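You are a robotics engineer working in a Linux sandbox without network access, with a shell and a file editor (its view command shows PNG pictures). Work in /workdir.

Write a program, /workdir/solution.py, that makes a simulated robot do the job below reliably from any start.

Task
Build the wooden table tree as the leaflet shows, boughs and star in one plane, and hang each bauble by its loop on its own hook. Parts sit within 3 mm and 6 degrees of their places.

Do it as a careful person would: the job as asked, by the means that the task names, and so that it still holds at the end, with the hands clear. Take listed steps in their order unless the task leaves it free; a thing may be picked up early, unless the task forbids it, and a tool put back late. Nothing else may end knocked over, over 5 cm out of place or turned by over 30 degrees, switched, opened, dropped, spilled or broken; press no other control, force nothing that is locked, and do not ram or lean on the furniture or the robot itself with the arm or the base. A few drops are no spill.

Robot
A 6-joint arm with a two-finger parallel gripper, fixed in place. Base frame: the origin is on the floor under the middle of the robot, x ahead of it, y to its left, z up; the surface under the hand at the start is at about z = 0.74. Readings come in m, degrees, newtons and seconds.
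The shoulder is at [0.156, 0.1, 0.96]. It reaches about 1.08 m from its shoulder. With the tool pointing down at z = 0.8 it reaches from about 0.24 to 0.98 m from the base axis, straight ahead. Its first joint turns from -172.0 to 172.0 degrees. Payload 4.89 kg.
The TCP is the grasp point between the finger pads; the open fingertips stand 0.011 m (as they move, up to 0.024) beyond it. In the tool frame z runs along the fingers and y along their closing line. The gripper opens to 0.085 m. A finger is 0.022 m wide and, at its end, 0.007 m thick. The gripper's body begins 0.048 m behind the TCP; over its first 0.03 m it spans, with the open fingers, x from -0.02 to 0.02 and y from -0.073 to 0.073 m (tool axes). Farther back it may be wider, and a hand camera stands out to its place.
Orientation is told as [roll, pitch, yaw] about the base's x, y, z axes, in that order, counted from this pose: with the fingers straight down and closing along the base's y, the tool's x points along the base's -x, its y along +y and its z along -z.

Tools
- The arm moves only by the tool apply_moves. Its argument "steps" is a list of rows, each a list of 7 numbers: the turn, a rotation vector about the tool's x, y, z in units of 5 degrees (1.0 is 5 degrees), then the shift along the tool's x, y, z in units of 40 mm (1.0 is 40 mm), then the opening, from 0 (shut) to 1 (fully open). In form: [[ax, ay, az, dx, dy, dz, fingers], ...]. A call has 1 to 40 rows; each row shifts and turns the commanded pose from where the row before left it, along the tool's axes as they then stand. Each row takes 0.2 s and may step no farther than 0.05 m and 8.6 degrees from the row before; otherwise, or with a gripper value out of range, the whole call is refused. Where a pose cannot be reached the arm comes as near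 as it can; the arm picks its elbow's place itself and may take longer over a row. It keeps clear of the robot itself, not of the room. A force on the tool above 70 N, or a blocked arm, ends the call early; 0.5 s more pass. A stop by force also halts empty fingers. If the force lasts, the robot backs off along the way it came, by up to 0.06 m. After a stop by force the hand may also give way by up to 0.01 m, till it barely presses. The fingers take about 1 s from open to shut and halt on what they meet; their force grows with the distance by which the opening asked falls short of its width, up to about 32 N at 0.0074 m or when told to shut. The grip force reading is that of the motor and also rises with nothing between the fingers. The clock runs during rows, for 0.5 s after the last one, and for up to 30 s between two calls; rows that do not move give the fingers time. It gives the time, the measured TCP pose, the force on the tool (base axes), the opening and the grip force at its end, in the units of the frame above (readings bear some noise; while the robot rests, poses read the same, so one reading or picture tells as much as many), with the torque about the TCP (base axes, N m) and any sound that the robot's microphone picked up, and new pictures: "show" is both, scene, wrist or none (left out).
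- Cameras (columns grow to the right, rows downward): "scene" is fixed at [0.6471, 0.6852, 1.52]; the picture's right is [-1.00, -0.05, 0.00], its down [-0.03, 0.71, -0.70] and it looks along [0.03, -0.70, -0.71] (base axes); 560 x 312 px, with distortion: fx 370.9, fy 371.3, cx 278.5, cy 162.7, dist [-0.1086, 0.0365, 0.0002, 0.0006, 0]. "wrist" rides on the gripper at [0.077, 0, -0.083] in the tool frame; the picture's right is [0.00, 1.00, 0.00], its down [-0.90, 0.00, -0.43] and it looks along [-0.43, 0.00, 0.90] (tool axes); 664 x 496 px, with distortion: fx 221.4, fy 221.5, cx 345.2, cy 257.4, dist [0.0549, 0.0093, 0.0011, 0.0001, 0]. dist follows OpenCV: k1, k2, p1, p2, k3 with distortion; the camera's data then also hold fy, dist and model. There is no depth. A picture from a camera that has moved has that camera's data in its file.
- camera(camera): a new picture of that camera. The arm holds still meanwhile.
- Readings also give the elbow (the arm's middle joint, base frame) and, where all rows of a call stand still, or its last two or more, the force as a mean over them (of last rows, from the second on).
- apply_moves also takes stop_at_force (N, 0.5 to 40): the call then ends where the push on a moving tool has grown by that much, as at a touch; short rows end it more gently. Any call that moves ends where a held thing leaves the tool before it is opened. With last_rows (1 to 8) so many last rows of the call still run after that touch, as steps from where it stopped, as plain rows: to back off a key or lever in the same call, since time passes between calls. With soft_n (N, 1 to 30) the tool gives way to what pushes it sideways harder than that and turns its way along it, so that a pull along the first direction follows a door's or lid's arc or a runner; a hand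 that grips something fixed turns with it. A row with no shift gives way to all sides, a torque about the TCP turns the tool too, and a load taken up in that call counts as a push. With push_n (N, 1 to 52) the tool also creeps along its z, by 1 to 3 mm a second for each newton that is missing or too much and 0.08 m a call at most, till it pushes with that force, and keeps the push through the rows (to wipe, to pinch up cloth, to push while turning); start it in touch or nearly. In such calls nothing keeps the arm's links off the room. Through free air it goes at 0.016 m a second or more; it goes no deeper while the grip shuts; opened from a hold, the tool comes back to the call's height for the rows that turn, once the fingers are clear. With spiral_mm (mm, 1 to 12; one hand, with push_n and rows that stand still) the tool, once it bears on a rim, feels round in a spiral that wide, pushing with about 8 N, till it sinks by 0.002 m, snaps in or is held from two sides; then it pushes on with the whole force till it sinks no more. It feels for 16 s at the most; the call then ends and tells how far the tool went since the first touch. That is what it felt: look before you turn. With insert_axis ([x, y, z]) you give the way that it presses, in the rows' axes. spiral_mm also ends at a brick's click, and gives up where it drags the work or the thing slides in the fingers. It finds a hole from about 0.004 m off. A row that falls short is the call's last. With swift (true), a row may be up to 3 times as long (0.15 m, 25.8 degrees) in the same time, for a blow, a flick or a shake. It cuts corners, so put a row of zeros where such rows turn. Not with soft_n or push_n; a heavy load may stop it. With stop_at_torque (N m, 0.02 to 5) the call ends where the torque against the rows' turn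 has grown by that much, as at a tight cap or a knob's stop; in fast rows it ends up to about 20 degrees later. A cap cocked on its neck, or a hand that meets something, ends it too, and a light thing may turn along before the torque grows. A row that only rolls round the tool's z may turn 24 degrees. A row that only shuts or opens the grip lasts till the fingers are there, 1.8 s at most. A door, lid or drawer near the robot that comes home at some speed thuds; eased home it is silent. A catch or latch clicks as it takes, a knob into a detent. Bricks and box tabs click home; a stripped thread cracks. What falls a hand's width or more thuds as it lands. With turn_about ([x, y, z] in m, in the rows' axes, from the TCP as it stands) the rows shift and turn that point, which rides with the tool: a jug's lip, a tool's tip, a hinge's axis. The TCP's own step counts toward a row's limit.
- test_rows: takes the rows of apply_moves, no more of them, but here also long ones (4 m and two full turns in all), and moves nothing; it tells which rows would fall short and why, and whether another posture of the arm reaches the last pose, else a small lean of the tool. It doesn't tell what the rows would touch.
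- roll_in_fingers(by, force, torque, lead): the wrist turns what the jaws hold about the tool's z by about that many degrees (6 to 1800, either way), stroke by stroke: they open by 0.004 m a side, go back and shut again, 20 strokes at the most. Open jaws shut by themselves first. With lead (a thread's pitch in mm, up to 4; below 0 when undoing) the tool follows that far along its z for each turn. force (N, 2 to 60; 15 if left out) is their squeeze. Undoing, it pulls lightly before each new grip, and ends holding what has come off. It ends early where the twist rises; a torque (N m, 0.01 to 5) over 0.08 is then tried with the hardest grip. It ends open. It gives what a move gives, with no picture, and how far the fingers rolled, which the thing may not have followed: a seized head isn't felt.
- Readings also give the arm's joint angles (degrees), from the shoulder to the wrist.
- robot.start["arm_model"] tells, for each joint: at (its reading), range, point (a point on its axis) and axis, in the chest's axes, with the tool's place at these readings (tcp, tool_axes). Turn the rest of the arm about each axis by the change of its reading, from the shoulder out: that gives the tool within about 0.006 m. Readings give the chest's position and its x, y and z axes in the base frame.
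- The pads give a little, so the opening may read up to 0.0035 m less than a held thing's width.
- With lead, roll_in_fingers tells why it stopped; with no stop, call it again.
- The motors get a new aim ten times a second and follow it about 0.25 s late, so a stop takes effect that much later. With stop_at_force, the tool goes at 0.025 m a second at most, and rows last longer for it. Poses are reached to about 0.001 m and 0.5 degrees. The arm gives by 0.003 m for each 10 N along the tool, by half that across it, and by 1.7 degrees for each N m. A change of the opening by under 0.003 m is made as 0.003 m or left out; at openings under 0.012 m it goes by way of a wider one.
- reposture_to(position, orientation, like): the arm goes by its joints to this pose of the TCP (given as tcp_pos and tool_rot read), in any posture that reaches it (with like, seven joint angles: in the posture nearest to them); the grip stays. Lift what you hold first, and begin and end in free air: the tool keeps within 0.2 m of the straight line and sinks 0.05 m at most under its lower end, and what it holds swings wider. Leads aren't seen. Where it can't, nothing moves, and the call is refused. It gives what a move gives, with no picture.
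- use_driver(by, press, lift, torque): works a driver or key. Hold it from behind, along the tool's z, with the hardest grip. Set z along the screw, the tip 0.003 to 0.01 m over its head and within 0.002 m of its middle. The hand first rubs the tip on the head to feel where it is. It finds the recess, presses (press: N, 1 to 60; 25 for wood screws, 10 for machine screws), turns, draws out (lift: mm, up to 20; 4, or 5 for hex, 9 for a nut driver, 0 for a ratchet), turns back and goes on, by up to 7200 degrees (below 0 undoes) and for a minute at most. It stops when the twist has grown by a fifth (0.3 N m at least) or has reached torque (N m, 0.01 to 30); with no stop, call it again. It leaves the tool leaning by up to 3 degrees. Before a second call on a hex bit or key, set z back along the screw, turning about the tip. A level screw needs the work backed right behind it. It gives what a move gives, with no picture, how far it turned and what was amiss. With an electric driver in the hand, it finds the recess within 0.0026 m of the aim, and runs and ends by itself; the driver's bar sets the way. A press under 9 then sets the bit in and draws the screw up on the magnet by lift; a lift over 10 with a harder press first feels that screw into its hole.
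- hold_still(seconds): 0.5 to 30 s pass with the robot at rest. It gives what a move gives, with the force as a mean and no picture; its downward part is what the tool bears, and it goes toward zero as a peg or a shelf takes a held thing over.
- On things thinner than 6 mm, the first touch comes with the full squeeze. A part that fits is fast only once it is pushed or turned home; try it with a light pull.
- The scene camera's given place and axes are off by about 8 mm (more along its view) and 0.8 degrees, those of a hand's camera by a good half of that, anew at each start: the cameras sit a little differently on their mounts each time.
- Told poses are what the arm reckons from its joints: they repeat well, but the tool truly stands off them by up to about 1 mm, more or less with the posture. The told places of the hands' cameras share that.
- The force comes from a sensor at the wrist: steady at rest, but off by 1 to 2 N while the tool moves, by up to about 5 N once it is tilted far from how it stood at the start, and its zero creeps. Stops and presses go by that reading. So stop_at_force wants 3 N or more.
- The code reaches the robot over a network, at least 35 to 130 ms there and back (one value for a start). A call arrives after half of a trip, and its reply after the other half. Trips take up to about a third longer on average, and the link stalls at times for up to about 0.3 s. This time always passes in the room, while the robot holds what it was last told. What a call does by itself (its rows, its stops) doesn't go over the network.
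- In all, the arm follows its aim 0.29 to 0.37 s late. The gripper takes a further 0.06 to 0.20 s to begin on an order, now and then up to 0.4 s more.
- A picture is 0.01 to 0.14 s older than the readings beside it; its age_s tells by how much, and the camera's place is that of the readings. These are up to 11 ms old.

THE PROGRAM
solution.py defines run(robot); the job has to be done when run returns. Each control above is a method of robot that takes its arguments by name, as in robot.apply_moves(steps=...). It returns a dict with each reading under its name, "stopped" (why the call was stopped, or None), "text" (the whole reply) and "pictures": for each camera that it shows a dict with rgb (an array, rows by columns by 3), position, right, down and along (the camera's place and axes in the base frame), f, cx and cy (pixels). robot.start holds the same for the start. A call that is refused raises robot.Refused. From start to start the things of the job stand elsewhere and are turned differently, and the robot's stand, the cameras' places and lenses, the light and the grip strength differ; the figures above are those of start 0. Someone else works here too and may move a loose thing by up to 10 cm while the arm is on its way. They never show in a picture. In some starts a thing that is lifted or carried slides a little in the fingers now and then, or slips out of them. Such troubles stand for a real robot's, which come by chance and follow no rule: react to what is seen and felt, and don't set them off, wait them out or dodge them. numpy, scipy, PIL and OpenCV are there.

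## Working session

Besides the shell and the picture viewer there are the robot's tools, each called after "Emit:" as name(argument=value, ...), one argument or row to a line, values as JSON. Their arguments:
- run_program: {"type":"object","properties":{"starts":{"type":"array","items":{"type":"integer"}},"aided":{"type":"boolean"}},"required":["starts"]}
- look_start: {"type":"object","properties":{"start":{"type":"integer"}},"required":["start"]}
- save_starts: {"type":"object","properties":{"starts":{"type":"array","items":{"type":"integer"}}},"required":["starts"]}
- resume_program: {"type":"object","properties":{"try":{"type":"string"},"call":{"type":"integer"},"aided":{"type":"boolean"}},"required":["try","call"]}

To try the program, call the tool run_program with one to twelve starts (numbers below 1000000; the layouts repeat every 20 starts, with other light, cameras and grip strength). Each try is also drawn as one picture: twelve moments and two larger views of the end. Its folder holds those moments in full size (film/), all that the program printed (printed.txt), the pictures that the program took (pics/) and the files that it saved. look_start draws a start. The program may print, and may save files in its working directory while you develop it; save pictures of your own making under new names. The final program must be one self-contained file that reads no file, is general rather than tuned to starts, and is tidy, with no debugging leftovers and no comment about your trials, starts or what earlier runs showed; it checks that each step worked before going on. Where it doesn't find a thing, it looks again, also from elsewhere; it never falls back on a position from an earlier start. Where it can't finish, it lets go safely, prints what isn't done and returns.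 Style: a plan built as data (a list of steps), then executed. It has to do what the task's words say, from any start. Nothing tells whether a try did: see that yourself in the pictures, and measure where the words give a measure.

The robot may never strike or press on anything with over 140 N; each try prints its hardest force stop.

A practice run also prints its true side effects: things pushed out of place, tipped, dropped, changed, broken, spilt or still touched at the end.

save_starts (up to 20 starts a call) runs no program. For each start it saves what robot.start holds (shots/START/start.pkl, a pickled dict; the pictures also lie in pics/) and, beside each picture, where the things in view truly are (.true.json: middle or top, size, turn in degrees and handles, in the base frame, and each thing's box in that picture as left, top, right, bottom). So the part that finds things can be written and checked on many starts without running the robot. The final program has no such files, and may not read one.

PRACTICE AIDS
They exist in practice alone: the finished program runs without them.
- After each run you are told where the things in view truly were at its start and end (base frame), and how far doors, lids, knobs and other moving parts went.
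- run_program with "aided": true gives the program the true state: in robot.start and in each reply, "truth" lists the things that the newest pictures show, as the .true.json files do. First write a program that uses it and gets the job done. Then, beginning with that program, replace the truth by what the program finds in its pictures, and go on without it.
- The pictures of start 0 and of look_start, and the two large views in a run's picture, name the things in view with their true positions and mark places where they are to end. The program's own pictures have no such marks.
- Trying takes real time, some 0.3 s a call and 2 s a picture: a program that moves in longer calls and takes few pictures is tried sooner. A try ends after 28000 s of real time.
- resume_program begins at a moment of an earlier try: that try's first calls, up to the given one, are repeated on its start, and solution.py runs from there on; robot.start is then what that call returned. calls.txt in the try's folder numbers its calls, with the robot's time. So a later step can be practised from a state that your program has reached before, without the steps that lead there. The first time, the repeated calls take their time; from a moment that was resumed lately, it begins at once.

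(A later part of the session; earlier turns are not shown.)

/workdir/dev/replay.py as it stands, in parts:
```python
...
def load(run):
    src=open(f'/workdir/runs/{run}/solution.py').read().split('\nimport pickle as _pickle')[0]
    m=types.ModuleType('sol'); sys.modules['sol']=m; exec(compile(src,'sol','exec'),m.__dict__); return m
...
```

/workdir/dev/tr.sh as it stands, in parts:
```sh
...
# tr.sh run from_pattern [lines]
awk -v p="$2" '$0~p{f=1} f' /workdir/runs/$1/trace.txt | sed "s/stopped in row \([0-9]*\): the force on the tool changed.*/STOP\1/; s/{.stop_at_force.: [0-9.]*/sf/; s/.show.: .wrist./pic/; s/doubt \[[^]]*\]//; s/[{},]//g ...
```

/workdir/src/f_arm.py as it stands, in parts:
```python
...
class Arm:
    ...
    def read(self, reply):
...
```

Emit:
run_program(
  starts=[24,35,38,40,41,42,46,47],
  aided=true,
)

```text
start 24: the program ran to its end; ended at 569 s after 183 calls; force stops 0; side effects: none; picture: runs/022_start24/film.png
truly, at the start (base frame, m): round tree foot middle [0.578, -0.181, 0.758], turned -24.0 degrees; stepped tree trunk middle [0.857, -0.097, 0.878], turned -136.0 degrees; tree star middle [0.509, -0.408, 0.802], turned -130.0 degrees; long fir bough middle [0.783, 0.116, 0.757], turned 138.0 degrees; looped red bauble middle [0.392, -0.272, 0.785], turned -130.0 degrees; looped red bauble middle [0.354, -0.318, 0.785], turned -130.0 degrees; medium fir bough middle [0.705, 0.085, 0.757], turned -63.0 degrees; looped silver bauble middle [0.435, -0.308, 0.785], turned -130.0 degrees; looped silver bauble middle [0.397, -0.354, 0.785], turned -130.0 degrees; short fir bough middle [0.664, -0.001, 0.757], turned -40.0 degrees; looped blue bauble middle [0.478, -0.343, 0.785], turned -130.0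 degrees; looped blue bauble middle [0.44, -0.39, 0.785], turned -130.0 degrees; dimpled bauble board middle [0.438, -0.349, 0.753], turned -130.0 degrees; tree leaflet middle [0.761, -0.397, 0.873], turned -135.0 degrees; trunk holder block middle [0.857, -0.097, 0.755], turned -136.0 degrees
truly, at the end (base frame, m): round tree foot middle [0.578, -0.181, 0.758], turned -25.0 degrees; stepped tree trunk middle [0.578, -0.181, 0.879], turned -114.0 degrees; tree star middle [0.578, -0.182, 1.026], turned 66.0 degrees; long fir bough middle [0.578, -0.181, 0.845], turned -114.0 degrees; looped red bauble middle [0.528, -0.296, 0.81], turned -113.0 degrees; looped red bauble middle [0.628, -0.067, 0.81], turned -114.0 degrees; medium fir bough middle [0.579, -0.181, 0.909], turned 66.0 degrees; looped silver bauble middle [0.54, -0.266, 0.874], turned -113.0 degrees; looped silver bauble middle [0.616, -0.096, 0.874], turned -117.0 degrees; short fir bough middle [0.578, -0.181, 0.973], turned 66.0 degrees; looped blue bauble middle [0.553, -0.237, 0.938], turned -118.0 degrees; looped blue bauble middle [0.603, -0.126, 0.938], turned 66.0 degrees; dimpled bauble board middle [0.439, -0.35, 0.753], turned -129.0 degrees; tree leaflet middle [0.761, -0.397, 0.873], turned -135.0 degrees
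The tree is built and its baubles hang.

start 35: the program ran to its end; ended at 553 s after 176 calls; force stops 0; side effects: none; picture: runs/022_start35/film.png
truly, at the start (base frame, m): round tree foot middle [0.542, -0.163, 0.758], turned -33.0 degrees; stepped tree trunk middle [0.854, -0.099, 0.878], turned -107.0 degrees; tree star middle [0.505, -0.425, 0.802], turned -135.0 degrees; long fir bough middle [0.848, 0.062, 0.757], turned 130.0 degrees; looped red bauble middle [0.401, -0.279, 0.785], turned -135.0 degrees; looped red bauble middle [0.358, -0.321, 0.785], turned -135.0 degrees; medium fir bough middle [0.729, 0.044, 0.757], turned 122.0 degrees; looped silver bauble middle [0.44, -0.318, 0.785], turned -135.0 degrees; looped silver bauble middle [0.398, -0.361, 0.785], turned -135.0 degrees; short fir bough middle [0.69, -0.103, 0.757], turned 142.0 degrees; looped blue bauble middle [0.48, -0.358, 0.785], turned -135.0 degrees; looped blue bauble middle [0.437, -0.4, 0.785], turned -135.0 degrees; dimpled bauble board middle [0.44, -0.36, 0.753], turned -135.0 degrees; tree leaflet middle [0.743, -0.424, 0.873], turned -135.0 degrees
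truly, at the end (base frame, m): round tree foot middle [0.542, -0.163, 0.758], turned -33.0 degrees; stepped tree trunk middle [0.542, -0.163, 0.879], turned -123.0 degrees; tree star middle [0.542, -0.163, 1.026], turned -122.0 degrees; long fir bough middle [0.541, -0.163, 0.845], turned -123.0 degrees; looped red bauble middle [0.474, -0.268, 0.81], turned -124.0 degrees; looped red bauble middle [0.609, -0.058, 0.81], turned -119.0 degrees; medium fir bough middle [0.541, -0.163, 0.909], turned -123.0 degrees; looped silver bauble middle [0.492, -0.241, 0.874], turned -125.0 degrees; looped silver bauble middle [0.592, -0.085, 0.874], turned 57.0 degrees; short fir bough middle [0.542, -0.163, 0.973], turned 57.0 degrees; looped blue bauble middle [0.575, -0.113, 0.938], turned 55.0 degrees; looped blue bauble middle [0.508, -0.214, 0.938], turned -124.0 degrees; dimpled bauble board middle [0.44, -0.36, 0.753], turned -135.0 degrees; tree leaflet middle [0.743, -0.424, 0.873], turned -135.0 degrees
The tree is built and its baubles hang.

start 38: the program ran to its end; ended at 584 s after 186 calls; force stops 0; side effects: none; picture: runs/022_start38/film.png
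truly, at the start (base frame, m): round tree foot middle [0.603, -0.197, 0.758], turned -47.0 degrees; stepped tree trunk middle [0.772, -0.113, 0.878], turned -155.0 degrees; tree star middle [0.494, -0.421, 0.802], turned -135.0 degrees; long fir bough middle [0.877, 0.019, 0.757], turned -51.0 degrees; looped red bauble middle [0.389, -0.275, 0.785], turned -135.0 degrees; looped red bauble middle [0.347, -0.318, 0.785], turned -135.0 degrees; medium fir bough middle [0.751, 0.052, 0.757], turned -45.0 degrees; looped silver bauble middle [0.429, -0.315, 0.785], turned -135.0 degrees; looped silver bauble middle [0.387, -0.357, 0.785], turned -135.0 degrees; short fir bough middle [0.583, 0.028, 0.757], turned 99.0 degrees; looped blue bauble middle [0.469, -0.354, 0.785], turned -135.0 degrees; looped blue bauble middle [0.426, -0.397, 0.785], turned -135.0 degrees; trunk holder block middle [0.772, -0.113, 0.755], turned -155.0 degrees; capless gold bauble middle [0.886, 0.262, 0.782], turned -135.0 degrees; capless gold bauble middle [0.93, 0.218, 0.782], turned -135.0 degrees
truly, at the end (base frame, m): round tree foot middle [0.603, -0.197, 0.758], turned -47.0 degrees; stepped tree trunk middle [0.603, -0.197, 0.879], turned 133.0 degrees; tree star middle [0.603, -0.197, 1.026], turned -137.0 degrees; long fir bough middle [0.603, -0.197, 0.845], turned 43.0 degrees; looped red bauble middle [0.512, -0.282, 0.81], turned -138.0 degrees; looped red bauble middle [0.693, -0.111, 0.81], turned -136.0 degrees; medium fir bough middle [0.603, -0.197, 0.909], turned 43.0 degrees; looped silver bauble middle [0.535, -0.261, 0.874], turned -140.0 degrees; looped silver bauble middle [0.67, -0.133, 0.874], turned 41.0 degrees; short fir bough middle [0.603, -0.197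, 0.973], turned -137.0 degrees; looped blue bauble middle [0.559, -0.238, 0.938], turned -138.0 degrees; looped blue bauble middle [0.647, -0.155, 0.938], turned 44.0 degrees; dimpled bauble board middle [0.428, -0.356, 0.753], turned -135.0 degrees; tree leaflet middle [0.761, -0.397, 0.873], turned -135.0 degrees; trunk holder block middle [0.772, -0.113, 0.755], turned -155.0 degrees
The tree is built and its baubles hang.

start 40: the program ran to its end; ended at 546 s after 178 calls; force stops 0; side effects: none; picture: runs/022_start40/film.png
truly, at the start (base frame, m): round tree foot middle [0.592, 0.003, 0.758], turned 9.0 degrees; stepped tree trunk middle [0.887, -0.088, 0.878], turned -131.0 degrees; tree star middle [0.521, -0.253, 0.802], turned -133.0 degrees; long fir bough middle [0.908, 0.205, 0.757], turned 148.0 degrees; looped red bauble middle [0.413, -0.109, 0.785], turned -133.0 degrees; looped red bauble middle [0.372, -0.153, 0.785], turned -133.0 degrees; medium fir bough middle [0.799, 0.151, 0.757], turned -26.0 degrees; looped silver bauble middle [0.454, -0.148, 0.785], turned -133.0 degrees; looped silver bauble middle [0.413, -0.192, 0.785], turned -133.0 degrees; short fir bough middle [0.716, 0.101, 0.757], turned -49.0 degrees; looped blue bauble middle [0.495, -0.187, 0.785], turned -133.0 degrees; looped blue bauble middle [0.453, -0.23, 0.785], turned -133.0 degrees; dimpled bauble board middle [0.454, -0.19, 0.753], turned -133.0 degrees
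truly, at the end (base frame, m): round tree foot middle [0.592, 0.003, 0.758], turned 9.0 degrees; stepped tree trunk middle [0.592, 0.003, 0.879], turned -82.0 degrees; tree star middle [0.592, 0.003, 1.026], turned 99.0 degrees; long fir bough middle [0.592, 0.003, 0.845], turned 98.0 degrees; looped red bauble middle [0.574, 0.127, 0.81], turned 98.0 degrees; looped red bauble middle [0.61, -0.121, 0.81], turned -82.0 degrees; medium fir bough middle [0.592, 0.003, 0.909], turned 98.0 degrees; looped silver bauble middle [0.605, -0.089, 0.874], turned -82.0 degrees; looped silver bauble middle [0.579, 0.095, 0.874], turned 97.0 degrees; short fir bough middle [0.592, 0.002, 0.973], turned 98.0 degrees; looped blue bauble middle [0.6, -0.057, 0.938], turned -85.0 degrees; looped blue bauble middle [0.584, 0.063, 0.938], turned 97.0 degrees; dimpled bauble board middle [0.454, -0.19, 0.753], turned -134.0 degrees; tree leaflet middle [0.724, -0.321, 0.873], turned -131.0 degrees
The tree is built and its baubles hang.

start 41: the program ran to its end; ended at 547 s after 184 calls; force stops 0; side effects: none; picture: runs/022_start41/film.png
truly, at the start (base frame, m): round tree foot middle [0.526, 0.037, 0.758], turned -34.0 degrees; stepped tree trunk middle [0.888, 0.033, 0.878], turned -116.0 degrees; tree star middle [0.475, -0.221, 0.802], turned -138.0 degrees; long fir bough middle [0.888, 0.288, 0.757], turned -69.0 degrees; looped red bauble middle [0.378, -0.07, 0.785], turned -138.0 degrees; looped red bauble middle [0.333, -0.111, 0.785], turned -138.0 degrees; medium fir bough middle [0.807, 0.209, 0.757], turned -48.0 degrees; looped silver bauble middle [0.415, -0.112, 0.785], turned -138.0 degrees; looped silver bauble middle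 [0.371, -0.152, 0.785], turned -138.0 degrees; short fir bough middle [0.694, 0.175, 0.757], turned -84.0 degrees; looped blue bauble middle [0.453, -0.153, 0.785], turned -138.0 degrees; looped blue bauble middle [0.409, -0.193, 0.785], turned -138.0 degrees; dimpled bauble board middle [0.413, -0.153, 0.753], turned -138.0 degrees; tree leaflet middle [0.759, -0.269, 0.873], turned -144.0 degrees
truly, at the end (base frame, m): round tree foot middle [0.527, 0.037, 0.758], turned -36.0 degrees; stepped tree trunk middle [0.527, 0.037, 0.879], turned -126.0 degrees; tree star middle [0.527, 0.037, 1.026], turned 144.0 degrees; long fir bough middle [0.527, 0.037, 0.845], turned -36.0 degrees; looped red bauble middle [0.426, 0.109, 0.81], turned -50.0 degrees; looped red bauble middle [0.629, -0.036, 0.81], turned 142.0 degrees; medium fir bough middle [0.527, 0.036, 0.909], turned -36.0 degrees; looped silver bauble middle [0.452, 0.091, 0.874], turned 147.0 degrees; looped silver bauble middle [0.602, -0.018, 0.874], turned -36.0 degrees; short fir bough middle [0.527, 0.037, 0.973], turned -36.0 degrees; looped blue bauble middle [0.477, 0.073, 0.938], turned 144.0 degrees; looped blue bauble middle [0.576, 0.001, 0.938], turned -35.0 degrees; dimpled bauble board middle [0.414, -0.154, 0.753], turned -138.0 degrees; tree leaflet middle [0.759, -0.269, 0.873], turned -144.0 degrees
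Setback: the silver bauble 2's loop is off the line of its hook.
The tree is built and its baubles hang.

start 42: the program ran to its end; ended at 630 s after 207 calls; force stops 0; side effects: none; picture: runs/022_start42/film.png
truly, at the start (base frame, m): round tree foot middle [0.62, -0.054, 0.758], turned -74.0 degrees; stepped tree trunk middle [0.805, 0.011, 0.878], turned -133.0 degrees; tree star middle [0.564, -0.31, 0.802], turned -135.0 degrees; long fir bough middle [0.856, 0.173, 0.757], turned -51.0 degrees; looped red bauble middle [0.459, -0.164, 0.785], turned -135.0 degrees; looped red bauble middle [0.416, -0.207, 0.785], turned -135.0 degrees; medium fir bough middle [0.77, 0.167, 0.757], turned -45.0 degrees; looped silver bauble middle [0.498, -0.204, 0.785], turned -135.0 degrees; looped silver bauble middle [0.456, -0.246, 0.785], turned -135.0 degrees; short fir bough middle [0.662, 0.164, 0.757], turned -59.0 degrees; looped blue bauble middle [0.538, -0.243, 0.785], turned -135.0 degrees; looped blue bauble middle [0.496, -0.286, 0.785], turned -135.0 degrees; dimpled bauble board middle [0.498, -0.245, 0.753], turned -135.0 degrees; trunk holder block middle [0.805, 0.011, 0.755], turned -133.0 degrees
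truly, at the end (base frame, m): round tree foot middle [0.62, -0.053, 0.758], turned -75.0 degrees; stepped tree trunk middle [0.62, -0.053, 0.879], turned -75.0 degrees; tree star middle [0.62, -0.053, 1.026], turned 103.0 degrees; long fir bough middle [0.62, -0.053, 0.845], turned -75.0 degrees; looped red bauble middle [0.588, 0.067, 0.81], turned 105.0 degrees; looped red bauble middle [0.652, -0.174, 0.81], turned -77.0 degrees; medium fir bough middle [0.62, -0.053, 0.909], turned -76.0 degrees; looped silver bauble middle [0.597, 0.036, 0.874], turned 104.0 degrees; looped silver bauble middle [0.643, -0.143, 0.874], turned -77.0 degrees; short fir bough middle [0.62, -0.053, 0.973], turned -76.0 degrees; looped blue bauble middle [0.606, 0.006, 0.938], turned 103.0 degrees; looped blue bauble middle [0.635, -0.112, 0.938], turned -77.0 degrees; dimpled bauble board middle [0.498, -0.246, 0.753], turned -135.0 degrees; tree leaflet middle [0.796, -0.29, 0.873], turned -135.0 degrees; trunk holder block middle [0.805, 0.011, 0.755], turned -133.0 degrees
Setback: stopped in row 6: the held thing left the tool; the commanded pose is now the measured one.
The tree is built and its baubles hang.

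start 46: the program ran to its end; ended at 514 s after 177 calls; force stops 0; side effects: none; picture: runs/022_start46/film.png
truly, at the start (base frame, m): round tree foot middle [0.629, -0.082, 0.758], turned -87.0 degrees; stepped tree trunk middle [0.852, 0.022, 0.878], turned -142.0 degrees; tree star middle [0.487, -0.27, 0.802], turned -144.0 degrees; long fir bough middle [0.843, 0.248, 0.757], turned -41.0 degrees; looped red bauble middle [0.408, -0.109, 0.785], turned -144.0 degrees; looped red bauble middle [0.359, -0.144, 0.785], turned -144.0 degrees; medium fir bough middle [0.752, 0.176, 0.757], turned 124.0 degrees; looped silver bauble middle [0.441, -0.155, 0.785], turned -144.0 degrees; looped silver bauble middle [0.392, -0.19, 0.785], turned -144.0 degrees; short fir bough middle [0.692, 0.15, 0.757], turned -44.0 degrees; looped blue bauble middle [0.474, -0.2, 0.785], turned -144.0 degrees; looped blue bauble middle [0.425, -0.235, 0.785], turned -144.0 degrees; tree leaflet middle [0.781, -0.294, 0.873], turned -135.0 degrees; dimpled bauble board middle [0.434, -0.196, 0.753], turned -144.0 degrees; trunk holder block middle [0.852, 0.022, 0.755], turned -142.0 degrees
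truly, at the end (base frame, m): round tree foot middle [0.628, -0.083, 0.758], turned -87.0 degrees; stepped tree trunk middle [0.628, -0.083, 0.879], turned -178.0 degrees; tree star middle [0.628, -0.083, 1.026], turned -178.0 degrees; long fir bough middle [0.628, -0.083, 0.845], turned 3.0 degrees; looped red bauble middle [0.503, -0.089, 0.81], turned 2.0 degrees; looped red bauble middle [0.753, -0.077, 0.81], turned 179.0 degrees; medium fir bough middle [0.628, -0.083, 0.909], turned -178.0 degrees; looped silver bauble middle [0.536, -0.087, 0.874], turned -176.0 degrees; looped silver bauble middle [0.721, -0.079, 0.874], turned 4.0 degrees; short fir bough middle [0.628, -0.083, 0.973], turned 2.0 degrees; looped blue bauble middle [0.568, -0.085, 0.938], turned -179.0 degrees; looped blue bauble middle [0.689, -0.081, 0.938], turned 12.0 degrees; dimpled bauble board middle [0.434, -0.196, 0.753], turned -144.0 degrees; tree leaflet middle [0.781, -0.294, 0.873], turned -135.0 degrees
The tree is built and its baubles hang.

start 47: the program ran to its end; ended at 553 s after 175 calls; force stops 0; side effects: none; picture: runs/022_start47/film.png
truly, at the start (base frame, m): round tree foot middle [0.554, -0.084, 0.758], turned -19.0 degrees; stepped tree trunk middle [0.833, -0.005, 0.878], turned -152.0 degrees; tree star middle [0.475, -0.347, 0.802], turned -131.0 degrees; long fir bough middle [0.832, 0.209, 0.757], turned 111.0 degrees; looped red bauble middle [0.361, -0.209, 0.785], turned -131.0 degrees; looped red bauble middle [0.321, -0.254, 0.785], turned -131.0 degrees; medium fir bough middle [0.713, 0.158, 0.757], turned -32.0 degrees; looped silver bauble middle [0.403, -0.246, 0.785], turned -131.0 degrees; looped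 silver bauble middle [0.364, -0.291, 0.785], turned -131.0 degrees; short fir bough middle [0.654, 0.04, 0.757], turned -36.0 degrees; looped blue bauble middle [0.445, -0.282, 0.785], turned -131.0 degrees; looped blue bauble middle [0.406, -0.328, 0.785], turned -131.0 degrees; trunk holder block middle [0.833, -0.005, 0.755], turned -152.0 degrees; capless gold bauble middle [0.842, 0.376, 0.782], turned -135.0 degrees; capless gold bauble middle [0.886, 0.332, 0.782], turned -135.0 degrees
truly, at the end (base frame, m): round tree foot middle [0.554, -0.084, 0.758], turned -19.0 degrees; stepped tree trunk middle [0.554, -0.084, 0.879], turned -110.0 degrees; tree star middle [0.554, -0.084, 1.026], turned -110.0 degrees; long fir bough middle [0.554, -0.084, 0.845], turned -110.0 degrees; looped red bauble middle [0.511, -0.201, 0.81], turned -111.0 degrees; looped red bauble middle [0.597, 0.033, 0.81], turned -112.0 degrees; medium fir bough middle [0.554, -0.084, 0.909], turned 70.0 degrees; looped silver bauble middle [0.522, -0.171, 0.874], turned -110.0 degrees; looped silver bauble middle [0.585, 0.004, 0.874], turned -111.0 degrees; short fir bough middle [0.554, -0.084, 0.973], turned -110.0 degrees; looped blue bauble middle [0.574, -0.027, 0.938], turned 71.0 degrees; looped blue bauble middle [0.533, -0.141, 0.938], turned 68.0 degrees; dimpled bauble board middle [0.405, -0.287, 0.753], turned -131.0 degrees; tree leaflet middle [0.73, -0.344, 0.873], turned -137.0 degrees
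The tree is built and its baubles hang.
```

```bash
cd /workdir && cat src/*.py > backup/v3.py; grep -n "left the tool" runs/022_start42/trace.txt | head -2 | cut -c1-100; n=$(grep -n "left the tool" runs/022_start42/trace.txt | head -1 | cut -d: -f1); sed -n "$((n-8)),$((n+75))p" runs/022_start42/trace.txt | sed "s/stopped in row \([0-9]*\): the force on the tool changed.*/STOP\1/; s/{.stop_at_force.: [0-9.]*/sf/; s/.show.: .wrist./pic/; s/[{},]//g; s/  */ /g" | cut -c1-190; tail -qn1 runs/022_*/trace.txt
```

```text
112:    #54 t=167.8 6r  [748.9 189.8 820.3] F[-1.6, -0.6, -1.5] gap 0.0 stopped in row 6: the held t
113:!! take: stopped in row 6: the held thing left the tool; the commanded pose is now the measured 
 way seat medium bough cost 0.50 lean 35 grip [30.09 0. 28.93] att [0. 0. 0.] 0.6s
 #50 t=158.2 14r pic [780.7 223.3 817.4] F[-1.4 -0.7 -0.6] gap 0.044 
 #51 t=159.8 4r pic [750.2 191.2 819.3] F[-1.3 -0.4 -0.5] gap 0.044 
 fit22 medium bough v2 sup 0.78 moved [-0.38 0.99 0.79] [ 0. 0. -0.17] -> [770.46 168.84 740.79] yaw 135.21 up [0. 0.]
 #52 t=163.8 15r sf pic [749.1 189.8 770. ] F[-1.4 -1.1 -0.6] gap 0.044 
 fit23 medium bough v1 sup 0.89 moved [ 0.45 -0.4 0.4 ] [ 0. 0. -0.04] -> [770.42 169.43 741.19] yaw 135.18 up [0. 0.]
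 fit24 medium bough v3 sup 0.84 moved [ 0.48 -0.25 0.47] [ 0. 0. -0.09] -> [770.3 169.35 741.26] yaw 135.13 up [0. 0.]
 #53 t=165.8 2r [749.1 189.8 770.1] F[-1.7 -0.5 -0.4] gap 0.0241 
 #54 t=167.8 6r [748.9 189.8 820.3] F[-1.6 -0.6 -1.5] gap 0.0 stopped in row 6: the held thing left the tool; the commanded pose is now the measured one 
!! take: stopped in row 6: the held thing left the tool; the commanded pose is now the measured one
 #55 t=169.1 3r [749. 189.8 820.6] F[-1.2 -0.4 -1.3] gap 0.0 
 #56 t=171.0 2r [749. 189.8 820.6] F[-1.3 -0.4 -1.2] gap 0.0445 
== seek medium bough after #56
== find_fallen medium bough after #56
 #57 t=173.6 9r pic [ 711.2 213.1 1014.9] F[-1.0 -0.5 -0.3] gap 0.0445 
 #58 t=176.2 9r pic [ 699. 151.8 1014.3] F[-0.2 0.3 -0.6] gap 0.0445 
 #59 t=178.8 9r pic [ 736.3 103.6 1015.6] F[0.6 0.7 0.1] gap 0.0445 
 sightings ['[788.81 190.96 740. ] yaw 132.00 up [0. 0.]' '[665.81 154.96 766. ] yaw 120.00 up [0. 0.]'] 2.1s
 #60 t=184.5 15r pic [771.3 204. 905.9] F[-0.2 -0.5 -0.4] gap 0.0445 
 #61 t=187.3 10r pic [809.5 196.2 906. ] F[0.0 0.2 -0.4] gap 0.0445 
 #62 t=189.9 9r pic [797.8 209.9 906.2] F[0.7 0.0 -0.2] gap 0.0445 
 sightings ['[790.81 192.96 740. ] yaw 132.00 up [0. 0.]' '[691.81 135.96 766. ] yaw 126.00 up [0. 0.]'] 1.7s
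 fit25 medium bough v3 sup 0.80 moved [ 2.71 0.17 -0.13] [ 1.07 -2.29 -9. ] -> [779.6 185.54 752.43] yaw 133.79 up [41.35 39.65]
 way seat medium bough None 0.0s
== take medium bough after #62
 way lay medium bough cost 3.93 lean 91 grip [ 0.49 28.71 16.53] att [29.44 15.45 53.89] 0.7s
 #63 t=200.8 18r pic [759.5 167. 830.8] F[0.9 0.3 0.1] gap 0.0543 
 #64 t=202.3 4r pic [791.8 196.9 830.9] F[-0.4 0.3 0.0] gap 0.0543 
 fit26 medium bough v2 sup 0.78 moved [ 1.08 0.4 -0.35] [-0.19 -0.23 -1.38] -> [778.61 186.08 752.85] yaw 133.58 up [41.51 39.49]
 #65 t=206.3 15r sf pic [790.8 198.3 781.9] F[0.2 -0.1 0.5] gap 0.0543 
 fit27 medium bough v1 sup 0.70 moved [-0.07 -0.65 -0.31] [-0.99 -0. 0.95] -> [778.43 185.81 752.2 ] yaw 133.57 up [41.51 39.49]
 fit28 medium bough v3 sup 0.73 moved [-0.09 0.22 -0.11] [-0.07 0.02 -0.22] -> [778.59 185.94 753.07] yaw 133.60 up [41.49 39.5 ]
 #66 t=208.4 2r [790.8 198.3 782.2] F[0.3 0.4 1.1] gap 0.0339 
 #67 t=210.3 6r [790.3 198.2 831.6] F[0.5 0.1 0.1] gap 0.0339 
== lay medium bough after #67
 way lay medium bough cost 3.86 lean 90 grip [ 0.22 29.04 17. ] att [29.44 15.45 53.89] 0.4s
 #68 t=217.4 27r pic [739.1 192.3 804.2] F[-2.1 -1.0 -2.0] gap 0.0339 
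 #69 t=219.8 8r pic [777.7 165.2 880. ] F[-2.2 -0.5 -1.6] gap 0.0339 
 fit29 medium bough v2 sup 0.75 moved [ 0.09 -1.23 -0.08] [-1.91 -0.08 0.99] -> [ 0.41 17.08 30.27] yaw -179.94 up [ 0.08 -57.26]
 fit30 medium bough v2 sup 0.77 moved [-0.29 -0.9 -0.11] [-1.52 -0.09 1.03] -> [ 0.78 17.11 29.93] yaw -179.93 up [ 0.08 -57.28]
 load [ 0.09 -1.23 -0.08] [-1.91 -0.08 0.99]
 way lay medium bough cost 3.02 lean 88 grip [ 0.67 29.68 18.08] att [29.44 15.45 53.89] 0.4s
 #70 t=222.8 3r [758.1 179.4 838.1] F[-1.4 -0.9 -1.9] gap 0.0339 
 #71 t=227.6 20r sf [758.2 179. 778.4] F[-2.3 -1.0 -0.6] gap 0.0339 
== let_go medium bough after #71
 #72 t=228.9 2r [758.2 179.2 778.3] F[-2.1 -1.1 -1.1] gap 0.0392 
 #73 t=231.1 7r pic [717.3 207.7 811.9] F[-2.0 -0.9 -1.5] gap 0.0392 
== seek medium bough after #73
== find_fallen medium bough after #73
 #74 t=237.6 29r pic [ 711.8 213.2 1014.6] F[-0.3 -0.3 -0.5] gap 0.0392 
 #75 t=240.2 9r pic [ 699.2 152.5 1015.4] F[-0.8 -0.5 -0.7] gap 0.0392 
 #76 t=242.8 9r pic [ 738.7 104.8 1014.5] F[0.0 0.7 -0.1] gap 0.0392 
 sightings ['[765.7 173.65 740. ] yaw 54.00 up [0. 0.]' '[651.7 185.65 766. ] yaw 114.00 up [0. 0.]'] 1.9s
 #77 t=248.4 15r pic [746.8 185.7 906.1] F[-0.9 -0.4 0.1] gap 0.0392 
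 #78 t=251.0 9r pic [743.8 168.8 905.4] F[-0.4 0.2 -0.5] gap 0.0392 
 #79 t=254.6 14r pic [775.4 192.7 906.2] F[0.2 0.2 0.6] gap 0.0392 
 sightings ['[764.7 172.65 740. ] yaw 54.00 up [0. 0.]' '[653.7 193.65 766. ] yaw 114.00 up [0. 0.]' '[677.7 139.65 766. ] yaw 114.00 up [0. 0.]'] 1.6s
 fit31 medium bough v3 sup 0.95 moved [0.58 1.13 1.32] [-0.17 0.05 0.77] -> [765.74 172.62 741.32] yaw 54.77 up [-0.11 0.15]
 way seat medium bough cost 0.56 lean 35 grip [30.09 -0. 28.93] att [0. 0. 0.] 0.4s
== take medium bough after #79
 way seat medium bough cost 0.56 lean 35 grip [30.09 -0. 28.93] att [0. 0. 0.] 0.2s
 #80 t=269.4 37r pic [819.3 170.5 820.4] F[-0.3 -0.3 -0.2] gap 0.0445 
 #81 t=270.9 4r pic [782.8 197.6 820.1] F[0.4 -0.3 0.2] gap 0.0445 
 fit32 medium bough v2 sup 0.85 moved [-0.3 -0.19 -0.44] [-0.12 -0.22 0.09] -> [765.73 172.26 740.88] yaw 54.85 up [-0.34 0.04]
 #82 t=274.9 15r sf pic [783.4 196.6 770.8] F[0.1 -0.1 0.3] gap 0.0445 
 fit33 medium bough v1 sup 0.86 moved [0.5 0.16 0.54] [ 0.72 0.04 -0.33] -> [765.88 172.76 741.42] yaw 54.52 up [ 0.27 -0.35]
 fit34 medium bough v3 sup 0.83 moved [ 0.27 -0.12 0.26] [ 0.1 -0.11 -0.12] -> [765.98 172.41 741.14] yaw 54.74 up [-0.32 -0.11]
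 #83 t=277.0 2r [783.4 196.6 770.9] F[0.4 -0.3 0.5] gap 0.0241 
 #84 t=278.9 6r [783.6 196.7 820.2] F[-0.2 -0.5 -0.6] gap 0.0241 
== seat medium bough after #84
 way seat medium bough cost 0.04 lean 36 grip [29.95 0. 29.51] att [0. 0. 0.] 0.0s
 #85 t=282.9 15r pic [ 656.1 -11. 1074. ] F[-0.8 -0.8 -1.3] gap 0.0241 
 #86 t=284.8 5r pic [ 569.5 -34. 1072.8] F[-1.0 -0.9 -1.3] gap 0.0241 
 fit35 medium bough v2 sup 0.86 moved [-0.01 -0.31 0.03] [ 0.48 -0.26 0.03] -> [-7.22 0.31 41.4 ] yaw -0.04 up [-33.54 0.48]
 fit36 medium bough v2 sup 0.71 moved [-1.54 -0.66 9.38] [-0.17 7.29 0.26] -> [-5.27 0.66 43.2 ] yaw -0.32 up [-35.18 -0.19]
 load [-0.01 -0.31 0.03] [ 0.48 -0.26 0.03]
 fit37 TRUNK v2 sup 0.77 moved [ 0.47 0.14 -0.38] [-0.02 -0.04 -0.43] -> [620.31 -51.06 747.41] yaw 104.59 up [-0.05 -0.03]
 way seat medium bough cost 0.04 lean 36 grip [30.09 0.54 29.34] att [0. 0. 0.] 0.0s
 #87 t=287.8 3r [ 612.3 -22. 1072.5] F[-1.1 -0.6 -1.0] gap 0.0241 
 #88 t=291.7 16r sf [611.2 -21.8 995.3] F[-0.5 -0.5 -0.8] gap 0.0241 
 #89 t=293.0 3r pic [611.2 -21.9 995.1] F[-0.7 -0.5 -0.7] gap 0.0241 
 fit38 medium bough v1 sup 0.86 moved [ 0.08 0.17 -0.26] [ 0.25 -0.06 -0.14] -> [-7. 0.14 41.57] yaw 0.13 up [-33.59 0.73]
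 fit39 medium bough v1 sup 0.89 moved [ 0.13 0.14 -0.38] [ 0.24 -0.18 -0.11] -> [-6.89 0.16 41.63] yaw 0.10 up [-33.69 0.72]
 load [ 0.08 0.17 -0.26] [ 0.25 -0.06 -0.14]
real 791s cpu 94s
real 781s cpu 98s
real 800s cpu 94s
real 758s cpu 67s
real 719s cpu 69s
real 858s cpu 86s
real 692s cpu 57s
real 783s cpu 102s
```

```bash
cd /workdir && n=$(grep -n "!! hang" runs/022_start41/trace.txt | head -1 | cut -d: -f1); sed -n "$((n-16)),$((n+18))p" runs/022_start41/trace.txt | sed "s/stopped in row \([0-9]*\): the force on the tool changed.*/STOP\1/; s/{.stop_at_force.: [0-9.]*/sf/; s/.show.: .wrist./pic/; s/[{},]//g; s/  */ /g" | cut -c1-190; python dev/t33.py $(cd runs; ls -d 022_*)
```

```text
 #146 t=430.8 6r [ 367.3 -155.6 844.6] F[-0.3 1.0 1.8] gap 0.028 
== hang silver bauble 2 after #146
 way hang silver bauble 2 cost 0.09 lean 30 grip [ 4.98 -0.04 18.59] att [ 0. 0. 180.] 0.2s
 #147 t=435.6 19r pic [618.1 -56.8 958. ] F[0.4 0.5 0.7] gap 0.028 
 #148 t=437.5 5r pic [674. 19.9 958.9] F[0.0 0.4 0.3] gap 0.028 
 fit94 BAUBLE v2 sup 0.73 moved [ 0.07 -1.34 0.91] [4.1 0.05 0.67] -> [ 4.43 1.34 17.8 ] yaw -0.54 up [-28.11 3.92]
 fit95 BALL v2 sup 0.74 moved [ 0.27 -1.27 0.96] [0. 0. 0.] -> [ 4.58 1.27 17.66] yaw 0.23 up [-28.22 -0.18]
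 fit96 BAUBLE v2 sup 0.85 moved [ 0.22 -0.06 0.19] [ 1.06 -0.32 1.19] -> [ 4.68 1.35 17.4 ] yaw -1.09 up [-28.25 7.86]
 load [ 0.49 -1.36 1.14] [ 8.06 -0.39 1.17]
 fit97 medium bough v2 sup 0.82 moved [-0.28 0.32 0.03] [-0.09 -0.1 0.23] -> [526.35 35.02 892.4 ] yaw 144.00 up [-0.32 -0.26]
 way hang silver bauble 2 cost 0.09 lean 31 grip [ 4.66 3.65 17.07] att [ 0. 0. 180.] 0.2s
 #149 t=440.9 10r pic [632.4 -37.6 897.4] F[0.3 0.0 1.0] gap 0.028 
 fit98 BAUBLE v1 sup 0.62 moved [-0.24 0.04 -0.27] [2.68 0.03 0.24] -> [ 4.6 1.28 17.74] yaw -1.36 up [-27.97 10.51]
 fit99 BALL v1 sup 0.88 moved [0.07 0.14 0.47] [ 0. -0. -0.] -> [ 4.49 1.27 17.94] yaw -1.09 up [-28.25 7.86]
 fit100 BAUBLE v1 sup 0.72 moved [-0.05 -0.01 0.01] [ 1.52 -0.04 0.12] -> [ 4.44 1.29 17.97] yaw -1.20 up [-25.98 22.76]
 load [-0.49 0.02 -0.39] [15.52 -0.05 0.12]
!! hang: the silver bauble 2's loop is off the line of its hook
 #150 t=442.4 3r [632.4 -37.6 897.4] F[0.2 -0.1 1.2] gap 0.028 
 way hang silver bauble 2 cost 1.87 lean 37 grip [ 5.18 8.16 15.84] att [ 0. 37.42 176.07] 0.2s
== hang silver bauble 2 after #150
 way hang silver bauble 2 cost 1.87 lean 37 grip [ 5.18 8.16 15.84] att [ 0. 37.42 176.07] 0.2s
 #151 t=444.4 4r pic [610.2 -67.6 958.7] F[1.0 0.3 0.5] gap 0.028 
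 #152 t=446.2 5r pic [664.1 4.4 960.9] F[0.2 0.6 0.9] gap 0.028 
 fit101 BAUBLE v2 sup 0.52 moved [-0.03 -0.02 0.24] [-3.13 -0.06 0.11] -> [ 4.31 1.4 17.8 ] yaw -1.29 up [-26.67 19.86]
 fit102 BALL v2 sup 0.79 moved [0.15 0.03 0.34] [ 0. -0. 0.] -> [ 4.41 1.39 17.62] yaw -1.20 up [-25.98 22.76]
 fit103 BAUBLE v2 sup 0.90 moved [-0.01 -0.02 0.03] [-1.78 -0.18 0.15] -> [ 4.39 1.42 17.61] yaw -1.35 up [-28.48 7.61]
 load [0.13 0.02 0.37] [-15.78 -0.16 0.17]
 fit104 medium bough v2 sup 0.79 moved [-0.16 0.2 0.02] [0.33 0.09 0.07] -> [526.36 34.76 892.42] yaw 144.08 up [-0.2 0.06]
 way hang silver bauble 2 cost 0.09 lean 31 grip [ 5.11 3.61 17.09] att [ 0. 0. 180.] 0.2s
 #153 t=449.8 10r pic [632.3 -38.1 897.5] F[-0.2 -0.1 1.0] gap 0.028 
 fit105 BAUBLE v1 sup 0.66 moved [-0.09 -0. -0.41] [-0.34 0.07 0.21] -> [ 4.51 1.37 18. ] yaw -1.60 up [-28.45 7.27]
 fit106 BALL v1 sup 0.82 moved [-0.17 0. -0.44] [-0. -0. -0.] -> [ 4.46 1.36 18.07] yaw -1.35 up [-28.48 7.61]
 fit107 BAUBLE v1 sup 0.70 moved [-0.12 -0.02 -0.08] [-1.89 -0.02 -0.33] -> [ 4.39 1.36 18.2 ] yaw -0.96 up [-27.95 12.63]
 load [-0.09 -0. -0.41] [-0.34 0.07 0.21]
 #154 t=453.7 15r sf pic [606.1 -18. 889.6] F[0.8 -0.1 0.7] gap 0.028 
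022_start24 39 long fir bough d tool [-1.1  1.7  1.3] d world [-0.9  2.2 -0.6] tilt 1 lean 30 was lean 30
022_start24 105 tree star d tool [-0.4  2.4  0.2] d world [-2.   1.4  0. ] tilt 0 lean 25 was lean 25
022_start35 37 long fir bough d tool [ 1.7  1.2 -1.1] d world [-2.1 -1.1  0.1] tilt 1 lean 30 was lean 30
022_start35 71 short fir bough d tool [-0.8 -2.4 -1.1] d world [ 2.1 -1.2  1.4] tilt 0 lean 30 was lean 31
022_start35 142 looped silver bauble d tool [-2.3 -0.8 -0.1] d world [-1.9 -1.1  1.1] tilt 13 lean 31 was lean 30
022_start42 162 looped silver bauble d tool [-3.3 -0.  -1.4] d world [ 0.5 -2.1  2.8] tilt 5 lean 30 was lean 30
022_start42 175 looped silver bauble d tool [ 0.4 -0.2 -2.9] d world [ 0.6 -1.7  2.3] tilt 6 lean 30 was lean 30
022_start42 186 looped blue bauble d tool [-2.5  0.5 -5.5] d world [0.3 0.7 6. ] tilt 2 lean 30 was lean 30
022_start42 200 looped blue bauble d tool [-1.1  0.8 -3. ] d world [-0.9 -0.8  3.1] tilt 1 lean 30 was lean 30
022_start47 55 medium fir bough d tool [2.  0.1 2.9] d world [-0.1  0.  -3.5] tilt 4 lean 35 was lean 35
022_start47 72 short fir bough d tool [ 2.2 -0.1  4. ] d world [ 0.2  0.  -4.6] tilt 3 lean 30 was lean 30
022_start47 130 looped silver bauble d tool [-0.9 -0.3 -2.5] d world [ 0.1 -0.5  2.6] tilt 8 lean 30 was lean 30
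022_start47 142 looped silver bauble d tool [-1.2 -0.4 -4.1] d world [-0.5  1.2  4.1] tilt 2 lean 30 was lean 30
```

```bash
cd /workdir && grep -B6 -A2 "left the tool" runs/01[1-79]_*/trace.txt | cut -c1-200 | head -40; ls runs/022_start42; cat > dev/t40.py <<'E'
exec(open('/workdir/dev/tools.py').read())
# layout of everything ever reported, for one run
L=pickle.load(open(f'/workdir/runs/{sys.argv[1]}/log.pkl','rb')); S={}
for r in L[:20]:
    for t in r.get('truth',[]): S[t['name'],tuple(t['centre'])]=t
for (n,c),t in S.items(): print(n,c,t['size'],t['yaw'])
E
python dev/t40.py 022_start42 | cut -c1-100 | grep -v "looped\|bough"
```

```text
runs/015_start3/trace.txt-  fit12 long bough v1 sup 0.72 moved [-0.07 -0.02  0.2 ] [0.   0.   0.07] doubt [0.14 0.1  0.1  0.   0.   0.07] -> [992.71 190.88 740.09] yaw -73.55 up [0. 0.]
runs/015_start3/trace.txt-  fit13 long bough v3 sup 0.81 moved [ 0.37 -0.    0.1 ] [0.   0.   0.05] doubt [0.04 0.06 0.08 0.   0.   0.04] -> [992.85 190.47 739.99] yaw -73.57 up [0. 0.]
runs/015_start3/trace.txt-    #34 t=110.4 2r  [981.1 216.7 774.8] F[0.5, -1.0, 1.4] gap 0.0241  
runs/015_start3/trace.txt-    #35 t=112.3 6r  [981.7 216.7 823.7] F[0.8, -1.4, -2.0] gap 0.0241  
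runs/015_start3/trace.txt-== seat long bough after #35
runs/015_start3/trace.txt-  way long bough cost 0.00 n1 lean 30 grip [-28.51  -0.01  34.77] att [0. 0. 0.] 0.0s
runs/015_start3/trace.txt:    #36 t=114.8 24r {'show': 'wrist'} [880.9 139.4 970.9] F[-0.3, -0.8, -0.8] gap 0.0 stopped in row 9: the held thing left the tool; the commanded pose is now the measured o
runs/015_start3/trace.txt:!! seat: stopped in row 9: the held thing left the tool; the commanded pose is now the measured one
runs/015_start3/trace.txt-== recover long bough after #36
runs/015_start3/trace.txt-    #37 t=116.0 2r  [880.9 139.6 970.9] F[-0.2, -0.1, -1.1] gap 0.0  
calls.txt
film
film.png
fits.pkl
log.pkl
pics
printed.txt
solution.py
trace.txt
round tree foot (0.62, -0.054, 0.758) [0.17, 0.17, 0.036] -74.0
stepped tree trunk (0.805, 0.011, 0.878) [0.02, 0.02, 0.266] -133.0
tree star (0.564, -0.31, 0.802) [0.057, 0.014, 0.073] -135.0
dimpled bauble board (0.498, -0.245, 0.753) [0.116, 0.25, 0.026] -135.0
trunk holder block (0.805, 0.011, 0.755) [0.08, 0.08, 0.03] -133.0
tree leaflet (0.796, -0.29, 0.873) [0.42, 0.193, 0.265] -135.0
stemmed pine cone (1.005, 0.284, 0.778) [0.027, 0.026, 0.06] -135.0
capless gold bauble (0.965, 0.324, 0.782) [0.042, 0.042, 0.053] -135.0
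capless gold bauble (0.922, 0.368, 0.782) [0.042, 0.042, 0.053] -135.0
pen pot (1.119, 0.009, 0.789) [0.08, 0.08, 0.098] -135.0
stepped tree trunk (0.806, 0.012, 0.878) [0.02, 0.02, 0.266] -133.0
stepped tree trunk (0.806, 0.012, 0.928) [0.02, 0.02, 0.266] -133.0
stepped tree trunk (0.615, -0.033, 0.939) [0.02, 0.02, 0.266] -74.0
stepped tree trunk (0.627, -0.072, 0.939) [0.02, 0.02, 0.266] -73.0
```

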